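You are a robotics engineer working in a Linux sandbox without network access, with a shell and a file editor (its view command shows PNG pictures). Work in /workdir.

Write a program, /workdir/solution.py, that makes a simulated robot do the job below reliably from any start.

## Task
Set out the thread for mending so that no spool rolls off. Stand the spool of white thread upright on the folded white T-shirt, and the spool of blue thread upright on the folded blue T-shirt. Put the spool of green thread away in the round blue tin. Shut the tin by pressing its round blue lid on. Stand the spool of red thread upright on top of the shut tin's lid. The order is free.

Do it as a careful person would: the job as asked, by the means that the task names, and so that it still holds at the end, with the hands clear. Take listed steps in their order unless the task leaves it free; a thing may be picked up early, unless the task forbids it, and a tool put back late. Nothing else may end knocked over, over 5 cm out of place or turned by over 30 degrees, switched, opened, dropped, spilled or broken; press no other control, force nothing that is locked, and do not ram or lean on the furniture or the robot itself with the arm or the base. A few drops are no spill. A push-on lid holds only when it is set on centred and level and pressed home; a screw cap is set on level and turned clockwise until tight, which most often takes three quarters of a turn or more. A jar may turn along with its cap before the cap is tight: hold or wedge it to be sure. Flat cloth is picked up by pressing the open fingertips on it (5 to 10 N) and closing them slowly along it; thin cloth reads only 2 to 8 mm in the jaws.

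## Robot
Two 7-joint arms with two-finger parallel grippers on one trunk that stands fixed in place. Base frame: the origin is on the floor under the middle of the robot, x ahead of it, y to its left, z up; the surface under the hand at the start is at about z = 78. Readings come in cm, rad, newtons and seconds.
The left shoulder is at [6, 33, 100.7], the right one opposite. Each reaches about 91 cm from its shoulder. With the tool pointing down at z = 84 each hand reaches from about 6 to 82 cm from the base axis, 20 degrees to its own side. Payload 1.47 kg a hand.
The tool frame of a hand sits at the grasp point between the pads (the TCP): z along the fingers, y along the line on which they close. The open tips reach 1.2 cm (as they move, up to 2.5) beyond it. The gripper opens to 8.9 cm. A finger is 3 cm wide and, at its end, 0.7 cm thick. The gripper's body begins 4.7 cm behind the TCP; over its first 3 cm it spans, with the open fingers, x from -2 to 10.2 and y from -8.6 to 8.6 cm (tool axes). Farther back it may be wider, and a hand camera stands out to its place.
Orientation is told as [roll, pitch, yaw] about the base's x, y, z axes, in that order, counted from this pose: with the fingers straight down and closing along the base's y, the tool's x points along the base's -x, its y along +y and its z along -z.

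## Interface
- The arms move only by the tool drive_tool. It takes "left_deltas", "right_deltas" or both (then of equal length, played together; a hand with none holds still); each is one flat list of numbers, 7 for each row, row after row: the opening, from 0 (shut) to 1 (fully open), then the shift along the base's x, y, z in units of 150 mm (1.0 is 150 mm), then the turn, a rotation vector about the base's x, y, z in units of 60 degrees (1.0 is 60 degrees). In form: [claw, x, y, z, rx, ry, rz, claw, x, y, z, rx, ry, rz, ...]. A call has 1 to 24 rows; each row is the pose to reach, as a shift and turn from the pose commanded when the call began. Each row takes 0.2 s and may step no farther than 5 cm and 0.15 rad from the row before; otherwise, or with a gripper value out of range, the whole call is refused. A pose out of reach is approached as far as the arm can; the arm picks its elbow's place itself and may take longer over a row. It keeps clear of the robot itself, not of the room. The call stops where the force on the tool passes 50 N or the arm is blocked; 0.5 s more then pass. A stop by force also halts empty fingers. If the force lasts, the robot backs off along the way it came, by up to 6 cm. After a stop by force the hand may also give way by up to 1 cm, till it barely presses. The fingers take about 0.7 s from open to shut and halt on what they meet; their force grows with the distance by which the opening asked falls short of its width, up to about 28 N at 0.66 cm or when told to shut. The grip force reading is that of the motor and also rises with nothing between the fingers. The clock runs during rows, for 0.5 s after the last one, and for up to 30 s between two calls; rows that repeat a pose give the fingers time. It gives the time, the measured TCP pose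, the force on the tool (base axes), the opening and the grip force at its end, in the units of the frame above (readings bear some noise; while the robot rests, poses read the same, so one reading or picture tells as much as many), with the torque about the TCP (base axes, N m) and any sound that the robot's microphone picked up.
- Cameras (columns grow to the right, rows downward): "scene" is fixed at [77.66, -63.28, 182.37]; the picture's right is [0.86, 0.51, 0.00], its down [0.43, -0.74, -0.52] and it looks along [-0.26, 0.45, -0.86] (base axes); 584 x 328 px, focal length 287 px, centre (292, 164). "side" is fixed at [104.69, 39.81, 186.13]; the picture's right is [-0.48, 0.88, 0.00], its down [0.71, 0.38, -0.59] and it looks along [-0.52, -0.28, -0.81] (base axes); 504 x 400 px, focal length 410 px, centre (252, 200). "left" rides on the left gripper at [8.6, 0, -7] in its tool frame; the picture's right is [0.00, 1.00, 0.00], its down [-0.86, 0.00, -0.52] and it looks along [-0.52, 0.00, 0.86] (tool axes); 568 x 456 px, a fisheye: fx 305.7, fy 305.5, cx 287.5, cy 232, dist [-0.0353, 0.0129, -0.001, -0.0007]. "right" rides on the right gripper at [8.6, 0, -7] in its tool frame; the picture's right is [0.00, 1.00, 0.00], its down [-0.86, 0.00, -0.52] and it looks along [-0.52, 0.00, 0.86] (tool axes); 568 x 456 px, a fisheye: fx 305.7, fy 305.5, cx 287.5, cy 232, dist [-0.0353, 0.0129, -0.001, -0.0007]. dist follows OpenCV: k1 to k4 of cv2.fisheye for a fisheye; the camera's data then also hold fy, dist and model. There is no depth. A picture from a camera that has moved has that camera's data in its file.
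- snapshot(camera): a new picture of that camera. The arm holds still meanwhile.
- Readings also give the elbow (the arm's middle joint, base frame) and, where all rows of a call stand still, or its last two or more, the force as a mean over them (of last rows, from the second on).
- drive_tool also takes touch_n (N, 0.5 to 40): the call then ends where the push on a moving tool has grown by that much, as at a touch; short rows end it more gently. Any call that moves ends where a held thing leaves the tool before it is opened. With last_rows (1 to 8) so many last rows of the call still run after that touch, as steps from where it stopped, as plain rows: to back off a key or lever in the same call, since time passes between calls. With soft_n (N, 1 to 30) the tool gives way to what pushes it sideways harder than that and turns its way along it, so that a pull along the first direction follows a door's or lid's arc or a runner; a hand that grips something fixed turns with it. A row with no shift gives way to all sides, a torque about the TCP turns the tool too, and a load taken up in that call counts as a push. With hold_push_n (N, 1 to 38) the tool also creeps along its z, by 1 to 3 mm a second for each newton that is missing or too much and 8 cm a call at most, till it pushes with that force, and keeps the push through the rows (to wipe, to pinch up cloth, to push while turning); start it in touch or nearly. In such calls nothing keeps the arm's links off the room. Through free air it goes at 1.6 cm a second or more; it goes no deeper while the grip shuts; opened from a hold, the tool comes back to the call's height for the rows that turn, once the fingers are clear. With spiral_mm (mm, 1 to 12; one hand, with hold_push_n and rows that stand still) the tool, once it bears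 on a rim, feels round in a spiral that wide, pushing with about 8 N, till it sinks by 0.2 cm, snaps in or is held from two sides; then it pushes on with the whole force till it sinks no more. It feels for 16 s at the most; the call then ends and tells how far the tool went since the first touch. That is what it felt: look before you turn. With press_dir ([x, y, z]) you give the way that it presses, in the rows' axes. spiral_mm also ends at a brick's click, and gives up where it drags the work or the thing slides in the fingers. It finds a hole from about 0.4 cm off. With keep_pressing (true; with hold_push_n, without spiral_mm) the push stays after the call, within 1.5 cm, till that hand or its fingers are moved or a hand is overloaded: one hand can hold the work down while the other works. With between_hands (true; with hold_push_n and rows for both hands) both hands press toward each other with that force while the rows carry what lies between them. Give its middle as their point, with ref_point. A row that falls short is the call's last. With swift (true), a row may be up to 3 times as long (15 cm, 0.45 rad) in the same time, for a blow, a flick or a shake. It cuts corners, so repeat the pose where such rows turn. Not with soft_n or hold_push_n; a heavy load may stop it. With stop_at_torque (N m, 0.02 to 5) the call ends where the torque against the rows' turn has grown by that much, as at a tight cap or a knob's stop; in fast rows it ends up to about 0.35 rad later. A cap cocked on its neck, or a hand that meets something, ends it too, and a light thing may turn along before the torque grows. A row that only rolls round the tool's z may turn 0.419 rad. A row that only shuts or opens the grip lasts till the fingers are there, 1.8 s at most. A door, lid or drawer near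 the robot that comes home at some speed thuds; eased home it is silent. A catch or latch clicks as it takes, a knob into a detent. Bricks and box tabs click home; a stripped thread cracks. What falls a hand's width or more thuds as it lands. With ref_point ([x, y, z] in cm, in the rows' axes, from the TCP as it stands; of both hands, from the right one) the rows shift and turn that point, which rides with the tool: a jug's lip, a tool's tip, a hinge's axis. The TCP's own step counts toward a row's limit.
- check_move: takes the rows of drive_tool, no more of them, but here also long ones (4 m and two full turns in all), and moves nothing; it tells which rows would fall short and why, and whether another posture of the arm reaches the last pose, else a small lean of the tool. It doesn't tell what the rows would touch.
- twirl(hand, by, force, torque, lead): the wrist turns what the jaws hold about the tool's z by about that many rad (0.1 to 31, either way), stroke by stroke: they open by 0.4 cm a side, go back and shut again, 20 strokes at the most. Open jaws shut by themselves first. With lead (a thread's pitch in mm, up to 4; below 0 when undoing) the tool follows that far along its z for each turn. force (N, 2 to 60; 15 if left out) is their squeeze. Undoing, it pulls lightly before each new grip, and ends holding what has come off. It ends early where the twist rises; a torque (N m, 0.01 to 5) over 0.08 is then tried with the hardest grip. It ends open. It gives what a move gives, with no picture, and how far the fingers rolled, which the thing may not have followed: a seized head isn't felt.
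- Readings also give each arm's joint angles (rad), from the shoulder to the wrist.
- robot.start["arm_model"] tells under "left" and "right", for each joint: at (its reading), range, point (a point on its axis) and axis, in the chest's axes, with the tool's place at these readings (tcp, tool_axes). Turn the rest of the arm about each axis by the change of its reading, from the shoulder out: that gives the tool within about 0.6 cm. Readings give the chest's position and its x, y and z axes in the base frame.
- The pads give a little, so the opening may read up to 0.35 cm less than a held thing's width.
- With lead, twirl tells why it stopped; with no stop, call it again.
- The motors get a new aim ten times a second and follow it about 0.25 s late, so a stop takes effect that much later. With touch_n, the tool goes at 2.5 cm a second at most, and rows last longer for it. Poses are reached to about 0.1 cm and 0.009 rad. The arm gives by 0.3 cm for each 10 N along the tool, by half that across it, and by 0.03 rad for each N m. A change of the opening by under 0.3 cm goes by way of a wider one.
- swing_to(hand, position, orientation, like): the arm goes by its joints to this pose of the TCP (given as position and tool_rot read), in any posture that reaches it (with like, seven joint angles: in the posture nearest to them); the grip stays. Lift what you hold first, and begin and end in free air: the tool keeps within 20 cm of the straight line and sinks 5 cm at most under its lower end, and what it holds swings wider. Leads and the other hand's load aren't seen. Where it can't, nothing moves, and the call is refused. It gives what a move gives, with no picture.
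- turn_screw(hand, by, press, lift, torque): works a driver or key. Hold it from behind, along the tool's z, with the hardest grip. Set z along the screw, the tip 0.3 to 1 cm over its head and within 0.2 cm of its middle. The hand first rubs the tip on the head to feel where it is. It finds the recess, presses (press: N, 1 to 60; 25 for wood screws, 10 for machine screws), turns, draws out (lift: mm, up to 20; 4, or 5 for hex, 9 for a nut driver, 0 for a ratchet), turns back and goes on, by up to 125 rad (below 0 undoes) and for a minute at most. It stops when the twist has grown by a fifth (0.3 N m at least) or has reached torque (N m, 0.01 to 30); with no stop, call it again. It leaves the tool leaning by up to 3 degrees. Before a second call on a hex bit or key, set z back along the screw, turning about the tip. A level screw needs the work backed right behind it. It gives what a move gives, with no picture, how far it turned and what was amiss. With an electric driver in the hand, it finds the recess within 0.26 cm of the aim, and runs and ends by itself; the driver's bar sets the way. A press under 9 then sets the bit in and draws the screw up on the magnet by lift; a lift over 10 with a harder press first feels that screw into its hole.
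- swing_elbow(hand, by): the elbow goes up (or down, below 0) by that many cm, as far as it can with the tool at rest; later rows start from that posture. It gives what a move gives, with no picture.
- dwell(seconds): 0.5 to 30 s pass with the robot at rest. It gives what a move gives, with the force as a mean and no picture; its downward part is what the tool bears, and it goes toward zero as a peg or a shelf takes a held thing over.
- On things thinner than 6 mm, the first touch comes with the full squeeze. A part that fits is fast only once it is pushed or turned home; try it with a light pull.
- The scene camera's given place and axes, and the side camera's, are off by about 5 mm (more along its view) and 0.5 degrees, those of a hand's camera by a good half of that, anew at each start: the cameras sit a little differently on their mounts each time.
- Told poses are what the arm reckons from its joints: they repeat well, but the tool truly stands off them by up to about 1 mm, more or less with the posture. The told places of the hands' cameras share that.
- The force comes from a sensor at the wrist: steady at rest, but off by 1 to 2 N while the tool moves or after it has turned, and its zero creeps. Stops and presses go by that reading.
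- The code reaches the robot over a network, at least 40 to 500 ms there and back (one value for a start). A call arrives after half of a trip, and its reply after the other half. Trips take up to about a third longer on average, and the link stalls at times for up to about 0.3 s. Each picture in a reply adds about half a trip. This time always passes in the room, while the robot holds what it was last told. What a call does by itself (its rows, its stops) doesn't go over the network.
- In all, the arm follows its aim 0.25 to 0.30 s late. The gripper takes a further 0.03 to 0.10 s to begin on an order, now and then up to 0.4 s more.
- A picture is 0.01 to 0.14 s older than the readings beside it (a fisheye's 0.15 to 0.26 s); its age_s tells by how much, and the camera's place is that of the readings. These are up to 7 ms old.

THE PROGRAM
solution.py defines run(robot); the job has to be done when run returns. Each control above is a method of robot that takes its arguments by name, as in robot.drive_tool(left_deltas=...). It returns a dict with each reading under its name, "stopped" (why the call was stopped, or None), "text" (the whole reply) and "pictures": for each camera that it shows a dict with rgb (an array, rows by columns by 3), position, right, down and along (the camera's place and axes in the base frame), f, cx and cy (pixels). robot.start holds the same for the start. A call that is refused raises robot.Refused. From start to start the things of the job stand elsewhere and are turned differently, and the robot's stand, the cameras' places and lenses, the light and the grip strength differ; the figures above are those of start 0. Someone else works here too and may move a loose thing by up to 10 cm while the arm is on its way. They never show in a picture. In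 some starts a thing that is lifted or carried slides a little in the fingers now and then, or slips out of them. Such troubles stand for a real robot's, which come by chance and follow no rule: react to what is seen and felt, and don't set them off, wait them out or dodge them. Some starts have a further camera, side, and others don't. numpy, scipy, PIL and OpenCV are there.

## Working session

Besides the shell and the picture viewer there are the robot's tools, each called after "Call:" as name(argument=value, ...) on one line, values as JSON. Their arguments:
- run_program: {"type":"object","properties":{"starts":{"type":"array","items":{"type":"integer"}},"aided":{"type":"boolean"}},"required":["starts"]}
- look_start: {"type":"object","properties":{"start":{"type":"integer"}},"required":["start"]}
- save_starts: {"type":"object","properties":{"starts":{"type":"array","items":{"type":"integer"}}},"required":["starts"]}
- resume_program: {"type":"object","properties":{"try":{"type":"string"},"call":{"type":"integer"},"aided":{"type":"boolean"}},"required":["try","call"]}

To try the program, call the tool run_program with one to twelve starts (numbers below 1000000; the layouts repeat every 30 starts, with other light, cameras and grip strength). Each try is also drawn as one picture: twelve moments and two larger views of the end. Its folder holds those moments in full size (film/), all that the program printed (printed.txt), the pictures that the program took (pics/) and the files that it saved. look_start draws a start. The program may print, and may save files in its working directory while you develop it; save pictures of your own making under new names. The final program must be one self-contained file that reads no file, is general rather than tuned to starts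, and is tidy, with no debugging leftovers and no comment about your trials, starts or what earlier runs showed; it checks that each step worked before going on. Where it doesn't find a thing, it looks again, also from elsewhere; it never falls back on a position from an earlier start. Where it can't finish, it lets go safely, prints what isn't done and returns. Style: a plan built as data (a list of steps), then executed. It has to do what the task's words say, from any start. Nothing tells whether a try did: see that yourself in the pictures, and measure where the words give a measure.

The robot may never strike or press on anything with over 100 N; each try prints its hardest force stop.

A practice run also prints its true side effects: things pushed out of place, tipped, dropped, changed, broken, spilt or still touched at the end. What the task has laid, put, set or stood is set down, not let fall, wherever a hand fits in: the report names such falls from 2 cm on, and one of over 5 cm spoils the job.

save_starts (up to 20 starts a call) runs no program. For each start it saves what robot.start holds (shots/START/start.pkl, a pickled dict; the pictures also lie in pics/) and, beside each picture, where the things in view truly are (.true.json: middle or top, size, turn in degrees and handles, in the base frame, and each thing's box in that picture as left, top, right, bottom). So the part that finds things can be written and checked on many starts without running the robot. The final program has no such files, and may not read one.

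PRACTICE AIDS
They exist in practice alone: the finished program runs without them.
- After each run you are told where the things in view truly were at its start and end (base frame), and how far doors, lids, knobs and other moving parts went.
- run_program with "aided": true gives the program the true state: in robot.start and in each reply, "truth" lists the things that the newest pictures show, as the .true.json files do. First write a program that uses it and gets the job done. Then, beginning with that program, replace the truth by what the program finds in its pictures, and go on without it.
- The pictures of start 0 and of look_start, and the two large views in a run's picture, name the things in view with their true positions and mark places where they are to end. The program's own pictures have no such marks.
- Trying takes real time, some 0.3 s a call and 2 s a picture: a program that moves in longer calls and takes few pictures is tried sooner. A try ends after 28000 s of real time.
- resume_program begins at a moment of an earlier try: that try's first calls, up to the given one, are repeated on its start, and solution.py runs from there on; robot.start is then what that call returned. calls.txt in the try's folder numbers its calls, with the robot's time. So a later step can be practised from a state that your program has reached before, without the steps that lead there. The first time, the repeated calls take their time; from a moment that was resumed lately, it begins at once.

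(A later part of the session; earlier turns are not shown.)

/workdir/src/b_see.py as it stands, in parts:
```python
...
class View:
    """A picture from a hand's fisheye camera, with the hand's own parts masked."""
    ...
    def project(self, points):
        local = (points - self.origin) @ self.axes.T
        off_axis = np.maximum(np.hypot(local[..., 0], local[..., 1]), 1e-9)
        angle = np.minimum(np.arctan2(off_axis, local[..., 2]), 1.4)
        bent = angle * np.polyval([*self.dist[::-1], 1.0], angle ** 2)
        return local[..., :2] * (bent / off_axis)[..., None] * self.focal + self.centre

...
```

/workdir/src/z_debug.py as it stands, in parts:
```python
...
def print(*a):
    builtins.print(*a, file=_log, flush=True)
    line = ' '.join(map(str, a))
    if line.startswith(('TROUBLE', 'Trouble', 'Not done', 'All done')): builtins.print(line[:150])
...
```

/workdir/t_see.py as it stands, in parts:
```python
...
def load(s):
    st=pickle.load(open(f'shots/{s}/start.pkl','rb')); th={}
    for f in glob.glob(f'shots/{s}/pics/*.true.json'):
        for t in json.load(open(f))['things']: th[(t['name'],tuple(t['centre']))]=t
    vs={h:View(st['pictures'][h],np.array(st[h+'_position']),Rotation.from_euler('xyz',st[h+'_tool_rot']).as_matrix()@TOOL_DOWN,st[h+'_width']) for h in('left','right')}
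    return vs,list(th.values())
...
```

```bash
cd /workdir && ls runs && ls runs/007_start4 | head -80 && cat runs/007_start4/log.txt | cut -c1-260
```

```text
002_start0
003_start0
004_start0
005_start0
005_start1
006_start2
006_start3
006_start4
006_start5
006_start6
006_start7
006_start8
006_start9
007_start0
007_start4
007_start5
007_start9
calls.txt
film
film.png
log.txt
pics
printed.txt
solution.py
view_000_left.pkl
view_000_right.pkl
view_005_left.pkl
view_006_left.pkl
view_007_right.pkl
view_008_right.pkl
view_012_right.pkl
view_015_right.pkl
view_020_right.pkl
view_023_right.pkl
view_029_left.pkl
view_032_left.pkl
view_037_left.pkl
view_040_left.pkl
view_046_right.pkl
view_049_right.pkl
view_059_left.pkl
view_062_left.pkl
view_068_left.pkl
view_071_left.pkl
view_076_left.pkl
view_077_right.pkl
view_081_left.pkl
view_085_left.pkl
view_091_right.pkl
view_094_right.pkl
view_097_right.pkl
view_100_right.pkl
view_106_left.pkl
view_109_left.pkl
    TRUE spool[35.0, 11.4, 80.1]/0 t-shirt[46.5, 41.0, 79.0]/0 spool[33.5, -11.7, 80.1]/0 t-shirt[46.0, -38.0, 79.0]/0 spool[35.0, 3.7, 80.1]/0 tin[51.0, 12.5, 82.2]/0 spool[33.5, -3.6, 80.1]/0 lid[51.0, -9.5, 79.7]/0
  #1 l t1.1 n2 [41.81, 19.93, 108.68] [0.0, 0.0, 0.0] F [0.2, 0.1, 0.0] w 8.89 q2,7 -0.567 -2.4 
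  #2 l t2.7 n4 [35.94, 23.95, 113.0] [0.004, -0.003, 0.101] F [-0.1, -0.1, -0.3] w 8.89 q2,7 -0.742 -2.264 
  #3 r t3.9 n2 [37.99, -9.47, 115.81] [0.002, 0.0, 0.0] F [0.1, -0.1, 0.3] w 8.89 q2,7 -0.234 -2.475 
  #4 r t5.6 n5 [36.0, -23.98, 112.95] [-0.004, -0.001, -0.103] F [0.4, 0.2, 0.1] w 8.89 q2,7 -0.557 -2.58 
  #5 snapshot {'camera': 'left'}
  #6 snapshot {'camera': 'left'}
  #7 snapshot {'camera': 'right'}
  #8 snapshot {'camera': 'right'}
survey [51.04 -9.63 79.65] [50.99 11.94 86.5 ] {'white': array([46., 40.]), 'blue': array([ 46., -38.])} {'red': array([33.7, -3.6, 82.3]), 'green': array([35.35,  3.75, 82.3 ]), 'blue': array([ 33.55, -11.7 ,  82.3 ]), 'white': array([35.35, 11.4 , 82.3 ])}
  #9 l t11.7 n8 [29.96, 43.99, 110.0] [-0.004, 0.002, 0.799] F [-0.2, 0.0, -0.2] w 8.89 q2,7 -1.096 -1.99 
  #10 r t16.1 n18 [35.3, 3.7, 92.0] [0.005, 0.002, 0.246] F [0.3, -0.8, 0.7] w 6.0 q2,7 0.051 -2.499 
  #11 r t17.5 n3 [35.38, 3.79, 89.3] [-0.007, -0.001, 0.246] F [0.0, -0.5, 0.3] w 6.0 q2,7 0.094 -2.489 
  #12 snapshot {'camera': 'right'}
hover green [34.85  3.75 82.3 ] 0.49999999999978684
  #13 r t19.7 n5 [34.87, 3.67, 86.34] [0.001, -0.005, 0.254] F [0.3, -0.3, 0.6] w 6.0 q2,7 0.126 -2.496 
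  #14 r t22.4 n10 [34.84, 3.85, 82.31] [0.005, 0.002, 0.246] F [0.1, 0.1, 0.0] w 6.0 q2,7 0.209 -2.499 
  #15 snapshot {'camera': 'right'}
  #16 r t24.3 n2 [34.84, 3.87, 82.33] [0.0, 0.006, 0.246] F [0.2, 0.0, 0.3] w 2.77 q2,7 0.213 -2.494 
    TRUE spool[35.0, 3.8, 80.2]/0
  #17 r t26.9 n9 [34.84, 3.83, 93.99] [0.0, 0.006, 0.246] F [0.2, 0.0, -0.1] w 2.77 q2,7 0.026 -2.484 
    TRUE spool[35.0, 3.8, 91.8]/0
  #18 r t31.0 n17 [46.0, -38.02, 93.99] [0.001, -0.004, -1.096] F [1.6, 1.0, -1.5] w 2.77 q2,7 -0.222 -2.063 
    TRUE spool[45.8, -37.7, 90.1]/0
  #19 r t32.8 n5 [46.02, -37.97, 89.46] [0.002, -0.395, -1.096] F [1.8, 0.6, -2.4] w 2.77 q2,7 -0.227 -1.55 
    TRUE spool[46.5, -39.0, 85.7]/23
  #20 snapshot {'camera': 'right'}
  #21 r t34.7 n2 [46.01, -37.99, 89.48] [-0.003, -0.4, -1.094] F [1.8, 0.3, -1.9] w 4.98 q2,7 -0.225 -1.543 
    TRUE spool[46.9, -39.3, 82.2]/0
  #22 r t36.5 n5 [46.01, -38.0, 97.03] [0.002, 0.002, -1.094] F [1.6, 1.6, -1.9] w 4.98 q2,7 -0.255 -2.061 
  #23 snapshot {'camera': 'right'}
  #24 r t38.0 n2 [46.01, -38.01, 97.02] [0.002, 0.002, -1.094] F [1.4, 1.6, -1.6] w 4.98 q2,7 -0.255 -2.061 
  #25 r t41.0 n11 [36.0, -24.03, 113.03] [0.004, 0.002, -0.096] F [0.4, 0.3, -0.8] w 8.85 q2,7 -0.56 -2.58 
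  #26 r t43.3 n8 [29.97, -44.01, 109.94] [0.0, 0.003, -0.803] F [0.8, 1.1, -1.3] w 8.85 q2,7 -0.848 -2.327 
  #27 l t48.3 n21 [33.69, -3.6, 91.98] [0.0, 0.002, -0.274] F [0.1, 0.4, 0.0] w 6.0 q2,7 0.08 -2.567 
  #28 l t49.6 n3 [33.8, -3.54, 89.27] [0.0, 0.002, -0.272] F [0.1, 0.4, 0.1] w 6.0 q2,7 0.183 -2.663 
  #29 snapshot {'camera': 'left'}
hover red [33.4 -3.4 82.3] 0.36055512754634295
  #30 l t51.9 n5 [33.39, -3.39, 86.34] [-0.002, -0.005, -0.273] F [0.0, 0.3, 0.1] w 6.0 q2,7 0.239 -2.709 
  #31 l t54.7 n10 [33.36, -3.41, 82.28] [-0.002, 0.002, -0.272] F [0.2, 0.3, 0.3] w 6.0 q2,7 0.358 -2.826 
  #32 snapshot {'camera': 'left'}
  #33 l t56.5 n2 [33.35, -3.42, 82.29] [-0.002, 0.004, -0.272] F [0.2, 0.2, 0.7] w 2.74 q2,7 0.358 -2.824 
    TRUE spool[33.5, -3.5, 80.2]/0
  #34 l t59.1 n9 [33.42, -3.38, 94.04] [0.005, 0.002, -0.272] F [-0.2, 0.1, -0.4] w 2.74 q2,7 -0.059 -2.435 
    TRUE spool[33.6, -3.4, 91.9]/0
  #35 l t63.3 n17 [45.95, 39.96, 93.99] [0.002, -0.003, 1.426] F [-0.6, -0.4, -0.5] w 2.74 q2,7 -0.548 -1.436 
    TRUE spool[46.0, 40.2, 91.9]/0
  #36 l t65.0 n5 [45.98, 40.01, 89.47] [-0.002, -0.394, 1.428] F [-0.3, -0.2, -0.7] w 2.74 q2,7 -0.291 -1.154 
    TRUE spool[46.1, 41.0, 87.6]/23
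  #37 snapshot {'camera': 'left'}
  #38 l t66.7 n2 [45.98, 40.01, 89.48] [-0.001, -0.394, 1.43] F [-0.3, -0.2, -0.1] w 5.02 q2,7 -0.291 -1.155 
    TRUE spool[46.0, 41.1, 82.2]/0
  #39 l t68.5 n5 [45.97, 39.95, 97.03] [-0.005, 0.0, 1.423] F [-0.1, -0.4, -0.2] w 5.02 q2,7 -0.571 -1.445 
  #40 snapshot {'camera': 'left'}
  #41 l t69.9 n2 [45.99, 39.94, 97.0] [0.005, -0.002, 1.424] F [-0.4, -0.2, -0.5] w 5.02 q2,7 -0.56 -1.449 
  #42 l t73.5 n14 [35.97, 24.02, 113.05] [-0.002, -0.002, 0.1] F [0.6, 0.1, 0.1] w 8.89 q2,7 -0.791 -2.211 
  #43 l t75.9 n8 [30.01, 43.99, 109.94] [-0.002, -0.004, 0.801] F [0.0, -0.2, -0.3] w 8.89 q2,7 -1.14 -1.934 
  #44 r t80.2 n17 [33.55, -11.69, 91.98] [-0.004, -0.003, 0.009] F [0.3, 0.4, -0.1] w 5.97 q2,7 -0.372 -2.375 
  #45 r t81.5 n3 [33.53, -11.7, 89.32] [0.003, -0.003, 0.009] F [0.3, 0.8, 0.1] w 5.97 q2,7 -0.328 -2.386 
  #46 snapshot {'camera': 'right'}
hover blue [ 33.65 -11.6   82.3 ] 0.14142135623762303
  #47 r t83.8 n5 [33.72, -11.64, 86.27] [0.0, 0.0, 0.009] F [0.1, 0.2, -0.2] w 5.97 q2,7 -0.253 -2.402 
  #48 r t86.4 n9 [33.57, -11.58, 82.37] [0.0, 0.0, 0.009] F [0.2, 0.0, -0.1] w 5.97 q2,7 -0.148 -2.426 
  #49 snapshot {'camera': 'right'}
  #50 r t88.2 n2 [33.56, -11.6, 82.3] [0.0, -0.002, 0.009] F [-0.1, 0.0, -0.2] w 2.77 q2,7 -0.147 -2.426 
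    TRUE spool[33.5, -11.6, 80.2]/0
  #51 r t90.8 n9 [33.57, -11.57, 93.94] [0.002, -0.002, 0.009] F [0.2, 0.0, -0.6] w 2.77 q2,7 -0.396 -2.382 
    TRUE spool[33.5, -11.6, 91.8]/0
  #52 r t93.3 n9 [51.07, -14.65, 93.73] [0.0, 0.003, -0.651] F [0.4, 0.7, -1.2] w 2.77 q2,7 0.094 -2.14 
    TRUE spool[51.4, -15.0, 89.8]/0
  #53 r t96.1 n5 [51.06, -14.62, 89.37] [-0.002, -0.401, -0.654] F [1.1, 0.2, -1.0] w 0.0 q2,7 0.068 -1.599 ['stopped in row 5 (right hand): the held thing left the tool; the commanded pose is now the measured one']
    TRUE spool[45.9, -11.9, 81.1]/92
TROUBLE blue Trouble("the right hand didn't arrive (stopped in row 5 (right hand): the held thing left the tool; the commanded pose is now the measured one)")
  #54 r t98.2 n7 [51.04, -14.59, 97.0] [-0.002, -0.401, -0.654] F [1.2, -0.1, -1.5] w 0.0 q2,7 -0.051 -1.679 
  #55 r t100.6 n8 [36.0, -24.06, 112.95] [0.002, -0.002, -0.098] F [0.4, 0.0, -0.6] w 8.89 q2,7 -0.616 -2.461 
  #56 r t103.0 n8 [29.97, -44.01, 110.04] [0.0, 0.0, -0.802] F [0.8, 0.5, -0.9] w 8.89 q2,7 -0.934 -2.196 
  #57 l t107.2 n17 [35.34, 11.4, 92.01] [0.0, -0.002, 0.017] F [0.2, 0.0, 0.1] w 6.0 q2,7 -0.716 -1.925 
  #58 l t108.5 n3 [35.39, 11.46, 89.32] [0.0, -0.002, 0.017] F [0.3, 0.1, 0.1] w 6.0 q2,7 -0.682 -1.922 
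  #59 snapshot {'camera': 'left'}
hover white [34.75 11.4  82.3 ] 0.5999999999997883
  #60 l t110.8 n5 [34.68, 11.4, 86.22] [0.0, 0.005, 0.017] F [0.0, -0.3, 0.0] w 6.0 q2,7 -0.641 -1.908 
  #61 l t113.3 n9 [34.75, 11.34, 82.41] [0.0, -0.001, 0.011] F [0.2, 0.1, 0.0] w 6.0 q2,7 -0.581 -1.887 
  #62 snapshot {'camera': 'left'}
  #63 l t115.2 n2 [34.74, 11.33, 82.32] [-0.002, -0.001, 0.011] F [-0.2, 0.2, -0.2] w 2.74 q2,7 -0.579 -1.887 
    TRUE spool[35.0, 11.3, 80.2]/0
  #64 l t117.8 n9 [34.73, 11.41, 93.06] [-0.002, -0.001, 0.011] F [-0.1, 0.0, -0.2] w 2.74 q2,7 -0.733 -1.925 
    TRUE spool[35.0, 11.4, 90.9]/0
  #65 l t119.5 n5 [39.1, 0.85, 92.97] [0.007, -0.003, -0.028] F [-0.3, 0.2, -0.5] w 2.74 q2,7 -0.463 -1.997 
    TRUE spool[39.4, 0.9, 90.8]/0
  #66 l t120.7 n2 [38.89, 0.94, 91.99] [-0.001, -0.002, -0.028] F [-0.1, 0.4, -0.3] w 2.74 q2,7 -0.469 -1.991 
    TRUE spool[39.1, 0.9, 89.8]/0
  #67 l t122.5 n5 [39.04, 0.99, 87.5] [-0.002, -0.395, -0.038] F [-0.5, 0.1, -0.1] w 2.74 q2,7 -0.192 -1.667 
    TRUE spool[40.1, 1.0, 85.6]/22
  #68 snapshot {'camera': 'left'}
    TRUE spool[40.1, 0.9, 85.6]/22
  #69 l t124.1 n2 [39.04, 0.98, 87.52] [-0.002, -0.395, -0.038] F [-0.3, 0.0, 0.2] w 5.02 q2,7 -0.192 -1.669 
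    TRUE spool[43.0, 0.8, 80.1]/0
  #70 l t125.9 n5 [38.96, 0.88, 97.01] [0.003, 0.003, -0.03] F [-0.1, -0.3, 0.0] w 5.02 q2,7 -0.463 -2.021 
  #71 snapshot {'camera': 'left'}
  #72 l t127.3 n2 [38.99, 0.92, 97.0] [0.003, 0.003, -0.03] F [0.0, 0.0, -0.2] w 5.02 q2,7 -0.463 -2.021 
  #73 l t129.9 n9 [36.0, 24.01, 112.98] [-0.003, -0.002, 0.101] F [0.2, -0.2, -0.3] w 8.89 q2,7 -0.913 -2.075 
  #74 r t131.1 n2 [30.0, -43.93, 110.06] [0.0, 0.0, -0.801] F [1.0, 0.4, -1.1] w 8.89 q2,7 -0.932 -2.196 
  #75 r t133.4 n8 [36.02, -23.99, 112.97] [-0.003, 0.002, -0.098] F [-0.1, 0.1, -0.5] w 8.89 q2,7 -0.611 -2.459 
  #76 snapshot {'camera': 'left'}
  #77 snapshot {'camera': 'right'}
{'name': 'thread spool', 'centre': [43.0, 0.8, 80.1], 'size': [2.8, 2.8, 4.3], 'yaw': 98.0, 'tilt': 0, 'foot_top_z': [78.0, 82.3]}
  #78 r t136.4 n8 [29.96, -44.09, 110.02] [0.003, -0.002, -0.806] F [0.6, 0.6, -1.2] w 8.89 q2,7 -0.944 -2.185 
  #79 l t140.6 n17 [43.03, 0.78, 95.01] [0.003, -0.002, -0.065] F [-0.3, -0.1, -0.1] w 8.89 q2,7 -0.641 -1.997 
  #80 l t142.2 n4 [42.96, 0.85, 90.97] [-0.003, 0.0, -0.063] F [-0.2, -0.1, 0.0] w 8.89 q2,7 -0.674 -1.967 
  #81 snapshot {'camera': 'left'}
  #82 l t144.1 n4 [42.94, 0.91, 95.06] [-0.003, 0.0, -0.063] F [0.0, 0.0, -0.1] w 8.89 q2,7 -0.646 -1.997 
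  #83 l t147.4 n13 [43.07, 0.79, 94.99] [0.009, 0.0, 1.107] F [-0.2, -0.2, -0.3] w 8.89 q2,7 -0.401 -1.002 
  #84 l t148.6 n2 [42.93, 0.79, 94.09] [0.0, -0.001, 1.113] F [-0.3, -0.4, -0.1] w 8.89 q2,7 -0.403 -0.984 
  #85 snapshot {'camera': 'left'}
{'name': 'thread spool', 'centre': [45.9, -11.9, 81.1], 'size': [2.8, 2.8, 4.3], 'yaw': 60.0, 'tilt': 92, 'foot_top_z': [79.2, 83.1]}
  #86 l t150.3 n3 [42.96, 0.72, 97.01] [-0.002, 0.0, 1.113] F [-0.3, 0.2, -0.4] w 8.89 q2,7 -0.361 -1.018 
  #87 l t153.3 n11 [36.0, 24.08, 112.96] [-0.007, 0.003, 0.103] F [-0.4, -0.1, -0.2] w 8.89 q2,7 -0.993 -1.993 
  #88 l t155.6 n8 [30.01, 43.91, 110.03] [0.002, -0.005, 0.8] F [-0.3, -0.5, -0.1] w 8.89 q2,7 -1.314 -1.723 
  #89 r t159.6 n16 [45.91, -11.88, 94.98] [-0.004, -0.002, -0.166] F [-0.1, -0.3, -0.2] w 8.89 q2,7 -0.056 -2.45 
  #90 r t161.2 n4 [45.92, -11.96, 91.17] [0.007, 0.005, -0.157] F [0.3, -0.1, -0.4] w 8.89 q2,7 0.007 -2.513 
  #91 snapshot {'camera': 'right'}
  #92 r t163.1 n4 [45.85, -11.91, 95.0] [-0.002, 0.007, -0.157] F [0.2, 0.1, -0.5] w 8.89 q2,7 -0.052 -2.468 
  #93 r t166.4 n13 [45.9, -11.89, 95.11] [-0.002, 0.0, -1.34] F [1.2, 0.8, -2.1] w 8.89 q2,7 -0.051 -1.286 
  #94 snapshot {'camera': 'right'}
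{'name': 'thread spool', 'centre': [46.9, -39.3, 82.2], 'size': [2.8, 2.8, 4.3], 'yaw': -109.0, 'tilt': 0, 'foot_top_z': [80.0, 84.3]}
  #95 r t170.1 n13 [46.91, -39.39, 95.03] [0.002, 0.0, -0.808] F [0.7, 1.1, -1.3] w 8.89 q2,7 -0.382 -2.182 
  #96 r t171.4 n3 [46.95, -39.2, 92.2] [-0.005, -0.007, -0.8] F [0.9, 1.1, -0.8] w 8.89 q2,7 -0.332 -2.199 
  #97 snapshot {'camera': 'right'}
  #98 r t173.4 n4 [46.91, -39.28, 96.23] [0.003, -0.002, -0.799] F [0.9, 0.9, -1.2] w 8.89 q2,7 -0.396 -2.185 
  #99 r t176.7 n13 [46.93, -39.27, 96.15] [0.001, 0.0, -1.984] F [1.6, 1.4, -2.1] w 8.89 q2,7 -0.283 -1.112 
  #100 snapshot {'camera': 'right'}
{'name': 'thread spool', 'centre': [46.0, 41.1, 82.2], 'size': [2.8, 2.8, 4.3], 'yaw': 72.0, 'tilt': 0, 'foot_top_z': [80.0, 84.3]}
  #101 r t178.2 n2 [46.93, -39.26, 97.04] [0.004, 0.0, -1.983] F [1.8, 1.3, -2.3] w 8.89 q2,7 -0.293 -1.108 
  #102 r t182.8 n19 [35.97, -23.97, 113.05] [-0.002, -0.005, -0.098] F [0.0, 0.1, -0.5] w 8.89 q2,7 -0.71 -2.313 
  #103 r t185.1 n8 [29.96, -44.04, 109.89] [-0.002, 0.002, -0.798] F [0.9, 1.0, -1.4] w 8.89 q2,7 -1.052 -2.042 
  #104 l t188.5 n13 [46.02, 41.14, 95.0] [0.0, 0.004, 0.854] F [0.0, 0.4, -0.6] w 8.89 q2,7 -1.326 -1.614 
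  #105 l t189.9 n3 [45.94, 41.07, 92.18] [0.0, 0.003, 0.845] F [0.2, -0.3, -0.3] w 8.89 q2,7 -1.349 -1.618 
  #106 snapshot {'camera': 'left'}
  #107 l t191.8 n4 [46.05, 41.05, 96.19] [0.0, 0.003, 0.845] F [-0.1, 0.1, -0.5] w 8.89 q2,7 -1.309 -1.625 
  #108 l t195.2 n13 [45.92, 41.17, 96.22] [0.002, -0.007, 2.03] F [-0.4, -0.3, -0.9] w 8.89 q2,7 -1.11 -0.527 
  #109 snapshot {'camera': 'left'}
```

```bash
cd /workdir && diff <(cat src/a_head.py src/b_see.py src/c_move.py src/d_job.py src/z_debug.py) solution.py; cat t_see.py t4.py mont.py
```

```text
686a687,718
> def run(robot):
>     job = Job(robot); job.survey()
>     seed = int(robot.start['left_position'][0]*100); rng = np.random.default_rng(seed)
>     goals = {'white': at_height(job.shirts['white'].mean(0), 80), 'blue': at_height(job.shirts['blue'].mean(0), 80), 'green': at_height(job.tin, 78.4), 'red': job.lid + [-2, -4, 0.2]}
>     if seed % 2: goals = {'white': at_height(job.tin + [-12, -11, 0], 78), 'blue': job.lid + [0, -5, 0.2], 'green': at_height(job.shirts['blue'].mean(0), 80), 'red': at_height(job.shirts['white'].mean(0), 80)}
>     for c in ('green', 'red', 'blue', 'white'):
>         try:
>             goal = goals[c]
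>             hand, lean = job.choose_hand(job.spools[c] + 7 * UP, goal + 12 * UP)
>             job.pick_spool(hand, lean, c)
>             yaw = hand.yaws(goal)[0] + hand.side * rng.uniform(0, 0.8)
>             hand.travel(goal + 14 * UP, yaw, lean, 93)
>             hand.move((goal + 9.5 * UP, yaw, -0.4))
>             hand.look()
>             hand.set_opening(5.0)
>             hand.move((hand.highest(goal, 97, yaw), yaw, 0))
>             hand.look(); del job.spools[c]
>             hand.park()
>         except Exception as e: print('TROUBLE', c, repr(e))
>     for hand in job.hands: hand.park()
>     T = []
>     for hand in job.hands:
>         hand.look(); t = robot.last_truth; T += t['things'] if isinstance(t, dict) else t
>     T = {tuple(t['centre']): t for t in T if t['name'] == 'thread spool'}
>     for c, t in T.items():
>         print(t)
>         if c[2] < 70: continue
>         try:
>             hand, lean = job.choose_hand(at_height(c, 96))
>             for k, z in ((0, 10), (9, 14)):
>                 hand.travel(hand.highest(c, max(c[2] + z, 91), 0), hand.yaws(c)[k], 0, 95); hand.look()
>         except Exception as e: print('TROUBLE', c, repr(e))
import pickle,json,glob,time,sys,numpy as np
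exec(open('src/a_head.py').read()+open('src/b_see.py').read())
def load(s):
    st=pickle.load(open(f'shots/{s}/start.pkl','rb')); th={}
    for f in glob.glob(f'shots/{s}/pics/*.true.json'):
        for t in json.load(open(f))['things']: th[(t['name'],tuple(t['centre']))]=t
    vs={h:View(st['pictures'][h],np.array(st[h+'_position']),Rotation.from_euler('xyz',st[h+'_tool_rot']).as_matrix()@TOOL_DOWN,st[h+'_width']) for h in('left','right')}
    return vs,list(th.values())
np.set_printoptions(precision=2,suppress=True)
if __name__=='__main__':
  for s in range(20):
    vs,th=load(s)
    lid=[t for t in th if t['name']=='lid'][0]['centre']; tin=[t for t in th if t['name']=='sewing tin'][0]['centre']
    sp=[t['centre'] for t in th if t['name']=='thread spool']
    for h,v in vs.items():
        t0=time.time()
        l=find_lid(v,79.6); t=find_tin(v)
        f=find_flanges(v,82.3)
        good=[(min(apart(p,q) for q in sp),sc,p) for p,sc in f]
        print(s,h[0],'lid',l and (l[0]-[lid[0],lid[1],79.5]),l and round(l[1],2),'tin',t and (t[0]-[tin[0],tin[1],86.5]),t and round(t[1],2),*[thread_colour(v,g[2]) for g in sorted(good,key=lambda g:g[2][1]) if g[0]<1.5])
from t_see import *
E_=[];L=[];T=[];S=[]
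for s in range(20):
    st=pickle.load(open(f'shots/{s}/start.pkl','rb')); vs,th=load(s)
    lid=[t for t in th if t['name']=='lid'][0]['centre']; tin=[t for t in th if t['name']=='sewing tin'][0]['centre']
    sp=np.array(sorted([t['centre'] for t in th if t['name']=='thread spool'],key=lambda c:c[1]))
    sh=np.array(sorted([t['centre'] for t in th if 'shirt' in t['name']],key=lambda c:c[1]))
    out=[s]
    for h,v in vs.items():
        e=find_mount_error([v]); E_.append(e)
        v=View(st['pictures'][h],v.tcp,v.rotation,v.width,e)
        l=find_lid(v,79.6); t=find_tin(v)
        d=[];c=''
        for q in sp:
            f=find_flanges(v,82.3,q,1.5)
            if f: d.append(f[0][0][:2]-q[:2]); c+=(thread_colour(v,f[0][0]) or '-')[0]
        S.append(np.mean(d,0))
        if l: L.append(l[0]-[lid[0],lid[1],79.6])
        if t: T.append(t[0]-[tin[0],tin[1],86.5])
        o=find_shirt(v,'white' if h=='left' else 'blue'); o2=find_shirt(v,'white' if h!='left' else 'blue')
        out+=[c,o and (o[0].mean(0)-sh[int(h=='left')][:2]),o and round(o[1],2),'/',o2 and (o2[0].mean(0)-sh[int(h!='left')][:2]),o2 and round(o2[1],2),'' if l and np.abs(L[-1]).max()<1.2 else 'LID','' if t and np.abs(T[-1]).max()<1.2 else 'TIN']
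    print(*out)
for n,a in zip('ELTS',(E_,L,T,S)): print(n,len(a),np.median(a,0),np.std(a,0))
import sys,cv2,numpy as np,os
out=sys.argv[1]; cols=int(sys.argv[2]); sc=float(sys.argv[3]); fs=sys.argv[4:]
ims=[]
for f in fs:
    im=cv2.imread(f); c=np.zeros((456,584,3),np.uint8)
    if im.shape[0]>456 or im.shape[1]>584:
        k=min(456/im.shape[0],584/im.shape[1]); im=cv2.resize(im,None,fx=k,fy=k,interpolation=cv2.INTER_AREA)
    c[:im.shape[0],:im.shape[1]]=im[:456,:584]
    c=cv2.resize(c,None,fx=sc,fy=sc,interpolation=cv2.INTER_AREA if sc<1 else cv2.INTER_CUBIC)
    p=f.split('/')
    cv2.putText(c,(p[1][:14]+' ' if len(p)>2 else '')+os.path.basename(f)[:-4],(5,14),0,0.45,(0,255,255),1); ims.append(c)
while len(ims)%cols: ims.append(ims[0]*0)
cv2.imwrite(out,np.vstack([np.hstack(ims[i:i+cols]) for i in range(0,len(ims),cols)]))
```

```bash
cd /workdir && cat > t6.py <<'E'
import re,sys,glob,numpy as np
# prints, for each log, the held thing's offset from the TCP call by call
for f in sys.argv[1:]:
    L=open(f).read().split('\n'); print('==',f)
    last=None;out=[]
    for i,l in enumerate(L):
        m=re.match(r'\s+#(\d+) ([lr]) t([\d.]+) n(\d+) (\[.*?\]) (\[.*?\]) F (\[.*?\]) w ([\d.]+)',l)
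        if not m: continue
        p=np.array(eval(m[5])); w=float(m[8])
        if 'left the tool' in l: out.append('#%s LEFT %s'%(m[1],L[i+1].strip()))
        if 1.5<w<3.2 and L[i+1].strip().startswith('TRUE'):
            c=[(n,np.array(eval(a)),t) for n,a,t in re.findall(r'(\w+)(\[.*?\])/(\w+)',L[i+1]) if n in('spool','lid')]
            if not c: continue
            n,a,t=min(c,key=lambda x:np.linalg.norm(x[1]-p)); d=a-p
            if last is None or abs(d[2]-last)>0.25: out.append('#%s%s %s %s/%s w%s'%(m[1],m[2],n,np.round(d,1),t,w))
            last=d[2]
        if w>4: last=None
    print('\n'.join(out))
E
python3 t6.py runs/007_start*/log.txt runs/006*/log.txt runs/005*/log.txt 2>&1 | tr '\n' '|' | sed 's/==/\n==/g'
```

```text
== runs/007_start0/log.txt|#16r spool [ 0.  -0.  -2.1]/0 w2.76|#33l spool [ 0.2 -0.1 -2.1]/0 w2.76|#36l spool [ 0.6  0.9 -1.8]/23 w2.76|#50r spool [ 0.1  0.  -2.3]/0 w2.76|#67l spool [ 0.1  0.1 -2.1]/0 w2.71|
== runs/007_start4/log.txt|#16r spool [ 0.2 -0.1 -2.1]/0 w2.77|#18r spool [-0.2  0.3 -3.9]/0 w2.77|#33l spool [ 0.1 -0.1 -2.1]/0 w2.74|#50r spool [-0.1  0.  -2.1]/0 w2.77|#52r spool [ 0.3 -0.3 -3.9]/0 w2.77|#53 LEFT TRUE spool[45.9, -11.9, 81.1]/92|#63l spool [ 0.3 -0.  -2.1]/0 w2.74|#67l spool [ 1.1  0.  -1.9]/22 w2.74|
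== runs/007_start5/log.txt|#27r spool [ 0.2  0.  -2.1]/1 w2.76|#29 LEFT TRUE spool[68.6, -22.2, 79.4]/91|#36r spool [ 0.2 -0.1 -2.2]/0 w2.71|#53l spool [ 0.1  0.  -2.1]/0 w2.76|#56l spool [-0.  1. -2.]/23 w2.71|
== runs/007_start9/log.txt|#16l spool [ 0.1 -0.  -2.1]/0 w2.76|#20l spool [ 0.9  0.2 -1.9]/23 w2.76|#35r spool [-0.1  0.1 -2.2]/0 w2.76|#50r spool [ 0.3  0.  -2.1]/0 w2.72|#53 LEFT TROUBLE blue Trouble("the right hand didn't arrive (stopped in row 1 (right hand): the held thing left the tool; the commanded pose is now the measured one)")|#63l spool [ 0.2 -0.  -2. ]/0 w2.72|#66l spool [ 0.1  1.  -1.8]/23 w2.72|
== runs/006_start2/log.txt|#16l spool [ 0.3  0.1 -2.1]/0 w2.76|#39r spool [ 0.  -0.  -2.1]/0 w2.72|#62l spool [ 0.3 -0.  -2.2]/0 w2.72|#86l lid [ 0.3  0.1 -2.8]/0 w2.12|#109l spool [ 0.3  0.3 -2.1]/0 w2.72|
== runs/006_start3/log.txt|#16l spool [ 0.   0.  -2.1]/0 w2.75|#39r spool [ 0.1 -0.  -2.1]/0 w2.73|#79l lid [ 0.   0.  -2.7]/1 w2.12|#102l spool [ 0.1  0.  -2.1]/0 w2.73|
== runs/006_start4/log.txt|#16l spool [ 0.   0.  -2.1]/0 w2.74|#39r spool [ 0.1 -0.1 -2.1]/0 w2.77|#62l spool [ 0.1 -0.  -2.2]/0 w2.77|#86l lid [-0.  -0.  -2.7]/0 w2.05|#109l spool [ 0.2 -0.1 -2.1]/0 w2.74|
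== runs/006_start5/log.txt|#16l spool [-0.1  0.  -2.1]/0 w2.76|#39r spool [ 0.2 -0.1 -2.1]/0 w2.71|#41r spool [ 0.2 -0.2 -2.4]/0 w2.71|#62l spool [ 0.2  0.1 -2.2]/1 w2.76|#89r lid [ 0.2 -0.1 -2.8]/0 w2.12|#113l spool [ 0.2  0.1 -2.2]/0 w2.76|
== runs/006_start6/log.txt|#16l spool [ 0.3  0.2 -2.1]/0 w2.71|#39r spool [-0.1  0.  -2. ]/1 w2.71|#63l spool [ 0.1  0.1 -2.1]/0 w2.71|#88l lid [ 0.   0.1 -2.8]/1 w2.11|#111l spool [ 0.3  0.  -2.1]/1 w2.71|
== runs/006_start7/log.txt|#32r spool [ 0.2 -0.3 -2.2]/0 w2.77|#55l spool [ 0.1  0.  -2.1]/0 w2.71|#79l lid [ 0.1  0.  -2.8]/0 w2.05|#102l spool [ 0.2 -0.1 -2.1]/0 w2.71|
== runs/006_start8/log.txt||
== runs/006_start9/log.txt|#16l spool [ 0.   0.  -2.1]/0 w2.72|#39r spool [ 0.2 -0.  -2.1]/0 w2.72|#62l spool [ 0.2 -0.  -2.1]/0 w2.76|#85l lid [-0.1 -0.  -2.7]/0 w2.11|#109l spool [ 0.1  0.  -2.1]/0 w2.76|Traceback (most recent call last):|  File "/workdir/t6.py", line 4, in <module>|    L=open(f).read().split('\n'); print('
==',f)|      ~~~~^^^|FileNotFoundError: [Errno 2] No such file or directory: 'runs/005*/log.txt'|
```

```bash
cd /workdir && grep -n -B9 -A3 'left the tool' runs/007_start5/log.txt | cut -c1-230 | head -24; echo; grep -n -B9 -A2 'left the tool' runs/007_start9/log.txt | cut -c1-230 | head -18; for s in 0 4 5 9; do echo "-- $s"; cat runs/007_start$s/printed.txt | cut -c1-300; done
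```

```text
28-hover red [38.1  -6.25 82.3 ] 0.28284271247493453
29-  #23 r t37.1 n5 [38.17, -6.27, 86.27] [-0.005, -0.004, 0.044] F [0.1, 0.0, -0.4] w 6.0 q2,7 -0.026 -2.461 
30-  #24 r t39.5 n9 [38.07, -6.21, 82.25] [0.002, 0.002, 0.043] F [-0.4, 0.1, 0.1] w 6.0 q2,7 0.112 -2.599 
31-  #25 snapshot {'camera': 'right'}
32-  #26 r t41.2 n2 [38.07, -6.2, 82.28] [0.004, 0.002, 0.043] F [-0.2, 0.0, 0.4] w 2.76 q2,7 0.11 -2.599 
33-  #27 r t43.6 n9 [38.07, -6.23, 93.91] [-0.007, 0.002, 0.044] F [-0.1, 0.2, -0.4] w 2.76 q2,7 -0.216 -2.33 
34-    TRUE spool[38.3, -6.2, 91.8]/1
35-  #28 r t46.1 n9 [55.6, -15.36, 93.83] [0.0, -0.002, -0.679] F [-0.4, -0.4, 0.0] w 0.0 q2,7 0.384 -2.381 ['heard: thud']
36-    TRUE spool[65.8, -18.4, 79.4]/91
37:  #29 r t47.0 n5 [55.5, -15.25, 93.57] [0.004, -0.012, -0.677] F [-1.0, 1.6, 0.3] w 0.0 q2,7 0.374 -2.368 ['stopped in row 2 (right hand): the held thing left the tool; the commanded pose is now the measured one']
38-    TRUE spool[68.6, -22.2, 79.4]/91
39:TROUBLE red Trouble("the right hand didn't arrive (stopped in row 2 (right hand): the held thing left the tool; the commanded pose is now the measured one)")
40-  #30 r t49.6 n9 [39.77, -16.12, 92.05] [-0.002, -0.005, -0.19] F [0.2, 0.0, -0.2] w 6.0 q2,7 -0.428 -2.159 
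41-  #31 r t50.8 n3 [39.73, -16.13, 89.32] [0.005, 0.0, -0.181] F [-0.1, 0.1, 0.2] w 6.0 q2,7 -0.375 -2.192 
42-  #32 snapshot {'camera': 'right'}

62-  #47 r t67.3 n5 [42.78, -8.25, 86.34] [0.004, 0.0, -0.058] F [0.2, 0.1, 0.6] w 6.01 q2,7 0.063 -2.522 
63-  #48 r t69.8 n10 [42.61, -8.21, 82.29] [-0.005, -0.003, -0.057] F [0.0, -0.1, -0.3] w 6.01 q2,7 0.152 -2.55 
64-  #49 snapshot {'camera': 'right'}
65-  #50 r t71.3 n2 [42.61, -8.21, 82.3] [-0.003, -0.003, -0.057] F [-0.3, -0.6, -0.4] w 2.72 q2,7 0.152 -2.55 
66-    TRUE spool[42.9, -8.2, 80.2]/0
67-  #51 r t73.7 n9 [42.67, -8.18, 93.96] [-0.005, -0.003, -0.057] F [-0.3, -0.1, -0.2] w 2.72 q2,7 -0.063 -2.461 
68-    TRUE spool[42.9, -8.2, 91.8]/0
69-  #52 r t76.9 n13 [49.98, -38.05, 94.06] [0.007, 0.002, -0.936] F [-0.3, -0.3, 0.0] w 0.0 q2,7 -0.089 -2.269 
70-    TRUE spool[50.7, -36.4, 81.4]/90
71:  #53 r t77.6 n5 [49.96, -38.01, 94.04] [0.005, 0.002, -0.934] F [-0.4, -0.1, -0.3] w 0.0 q2,7 -0.089 -2.269 ['stopped in row 1 (right hand): the held thing left the tool; the commanded pose is now the measured one']
72:TROUBLE blue Trouble("the right hand didn't arrive (stopped in row 1 (right hand): the held thing left the tool; the commanded pose is now the measured one)")
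73-  #54 r t78.8 n3 [49.95, -37.99, 97.01] [0.0, 0.004, -0.935] F [-0.2, 0.1, -0.1] w 0.0 q2,7 -0.126 -2.244 
74-  #55 r t81.1 n9 [35.91, -24.03, 113.01] [0.0, -0.005, -0.097] F [-0.2, -0.2, -0.2] w 8.88 q2,7 -0.592 -2.512 
-- 0
-- 4
TROUBLE blue Trouble("the right hand didn't arrive (stopped in row 5 (right hand): the held thing left the tool; the commanded pose is now the measure
-- 5
TROUBLE green Trouble('missed')
TROUBLE red Trouble("the right hand didn't arrive (stopped in row 2 (right hand): the held thing left the tool; the commanded pose is now the measured
-- 9
TROUBLE blue Trouble("the right hand didn't arrive (stopped in row 1 (right hand): the held thing left the tool; the commanded pose is now the measure
```

```bash
cd /workdir && cat > t7.py <<'E'
import pickle,sys,cv2,numpy as np
def pic(f): return np.asarray(pickle.load(open(f,'rb'))[0]['rgb'],np.uint8)[...,::-1]
if __name__=='__main__':
    out=sys.argv[1]; cols=int(sys.argv[2]); sc=float(sys.argv[3])
    ims=[]
    for f in sys.argv[4:]:
        im=cv2.resize(pic(f),None,fx=sc,fy=sc,interpolation=cv2.INTER_AREA).copy()
        cv2.putText(im,f[5:].replace('view_','').replace('.pkl',''),(5,14),0,0.45,(0,255,255),1); ims.append(im)
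    while len(ims)%cols: ims.append(ims[0]*0)
    cv2.imwrite(out,np.vstack([np.hstack(ims[i:i+cols]) for i in range(0,len(ims),cols)]))
E
ls runs/007_start9/*.pkl runs/007_start5/*.pkl runs/007_start0/*.pkl | sed 's/runs.007_//; s/view_//; s/.pkl//' | tr '\n' ' '; python3 t7.py v/a.png 3 0.9 runs/007_start4/view_07[67]*.pkl runs/007_start4/view_09[14]*.pkl runs/007_start4/view_10[69]*.pkl
```

```text
start0/000_left start0/000_right start0/005_left start0/006_left start0/007_right start0/008_right start0/012_right start0/015_right start0/020_right start0/023_right start0/029_left start0/032_left start0/037_left start0/040_left start0/046_right start0/049_right start0/054_right start0/057_right start0/063_left start0/066_left start0/072_left start0/075_left start0/080_left start0/081_right start0/085_left start0/089_left start0/095_right start0/098_right start0/101_right start0/104_right start0/110_left start0/113_left start5/000_left start5/000_right start5/005_left start5/006_left start5/007_right start5/008_right start5/012_left start5/015_left start5/022_right start5/025_right start5/032_right start5/035_right start5/040_right start5/043_right start5/049_left start5/052_left start5/057_left start5/060_left start5/065_left start5/066_right start5/070_left start5/073_left start5/079_right start5/082_right start5/085_right start5/089_right start5/093_right start5/097_right start9/000_left start9/000_right start9/005_left start9/006_left start9/007_right start9/008_right start9/012_left start9/015_left start9/021_left start9/024_left start9/030_right start9/033_right start9/038_right start9/041_right start9/046_right start9/049_right start9/059_left start9/062_left start9/067_left start9/070_left start9/075_left start9/076_right start9/080_left start9/083_left start9/089_right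 start9/092_right start9/098_left start9/101_left start9/107_right start9/111_right 
```

View /workdir/v/a.png

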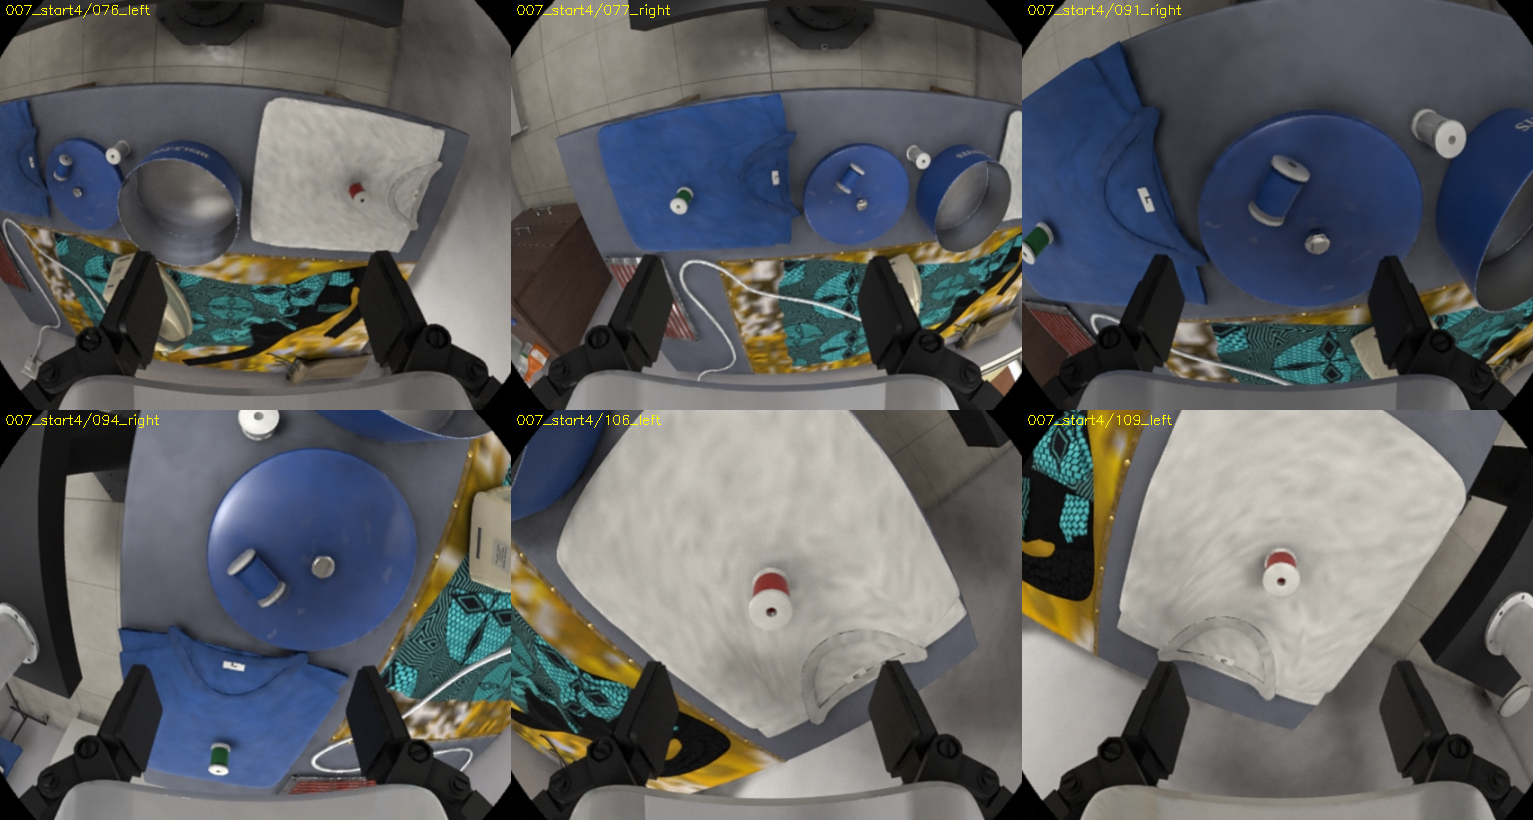

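```bash
cd /workdir && ls runs/006_start2 | head -30 | tr '\n' ' '; ls runs/006_start2/pics | tr '\n' ' '; cat runs/006_start2/pics/$(ls runs/006_start2/pics | grep json | sed -n 8p) | head -c 900; cat > t8.py <<'E'
from t_see import *
def lv(f):
    p,tcp,rot,w,e,T=pickle.load(open(f,'rb'))
    T=(T['things'] if isinstance(T,dict) else T) or []
    return View(p,tcp,rot,w,e),T,np.asarray(p['rgb'],np.uint8)
def crop(v,im,c,r=4.5,size=200):
    u=v.project(np.array([c],float))[0]; k=max(8,int(r/np.linalg.norm(v.origin-c)*305))
    x,y=int(u[0]),int(u[1]); im=np.pad(im,((200,200),(200,200),(0,0)))
    if not(0<x<568 and 0<y<456): return None
    return cv2.resize(im[y+200-k:y+200+k,x+200-k:x+200+k,::-1],(size,size),interpolation=cv2.INTER_CUBIC)
def tile(ims,out,cols=8):
    while len(ims)%cols: ims.append(ims[0]*0)
    cv2.imwrite(out,np.vstack([np.hstack(ims[i:i+cols]) for i in range(0,len(ims),cols)]))
if __name__=='__main__':
    ims=[]
    for f in sorted(glob.glob('runs/007*/view*.pkl')):
        v,T,im=lv(f)
        for t in T:
            if t['name']=='thread spool' and t['tilt']>60:
                c=crop(v,im,np.array(t['centre']))
                if c is not None and np.linalg.norm(v.origin-t['centre'])<48:
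                    cv2.putText(c,f[14:].replace('view_','')[:-4]+' %d'%np.linalg.norm(v.origin-t['centre']),(2,12),0,0.4,(0,255,255),1); ims.append(c)
    print(len(ims)); tile(ims[:32],'v/a.png')
E
python3 t8.py
```

```text
calls.txt film film.png log.txt pics printed.txt solution.py view_000_left.pkl view_000_right.pkl view_005_left.pkl view_006_left.pkl view_007_right.pkl view_008_right.pkl view_012_left.pkl view_015_left.pkl view_019_left.pkl view_025_left.pkl view_030_left.pkl view_031_right.pkl view_035_right.pkl view_038_right.pkl view_042_right.pkl view_048_right.pkl view_053_left.pkl view_054_right.pkl view_058_left.pkl view_061_left.pkl view_065_left.pkl view_071_left.pkl view_076_left.pkl 000_left.json 000_left.png 000_right.json 000_right.png 000_scene.json 000_scene.png 000_side.json 000_side.png 006_left.json 006_left.png 007_left.json 007_left.png 008_right.json 008_right.png 009_right.json 009_right.png 014_left.json 014_left.png 018_left.json 018_left.png 023_left.json 023_left.png 031_left.json 031_left.png 037_left.json 037_left.png 038_right.json 038_right.png 043_right.json 043_right.png 047_right.json 047_right.png 053_right.json 053_right.png 060_right.json 060_right.png 067_left.json 067_left.png 068_right.json 068_right.png 073_left.json 073_left.png 077_left.json 077_left.png 082_left.json 082_left.png 089_left.json 089_left.png 095_left.json 095_left.png 096_right.json 096_right.png 100_left.json 100_left.png 104_left.json 104_left.png 110_left.json 110_left.png 118_left.json 118_left.png 124_left.json 124_left.png 125_right.json 125_right.png 130_left.json 130_left.png 134_left.json 134_left.png 138_left.json 138_left.png 145_left.json 145_left.png {"position": [27.54, -23.24, 120.01], "right": [0.1013, 0.9949, 0.0001], "down": [0.8531, -0.0868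, 0.5145], "along": [0.5118, -0.052, -0.8575], "f": 305.7, "cx": 287.5, "cy": 232.0, "fy": 305.5, "dist": [-0.0353, 0.0129, -0.001, -0.0007], "model": "fisheye", "age_s": 0.213}34
```

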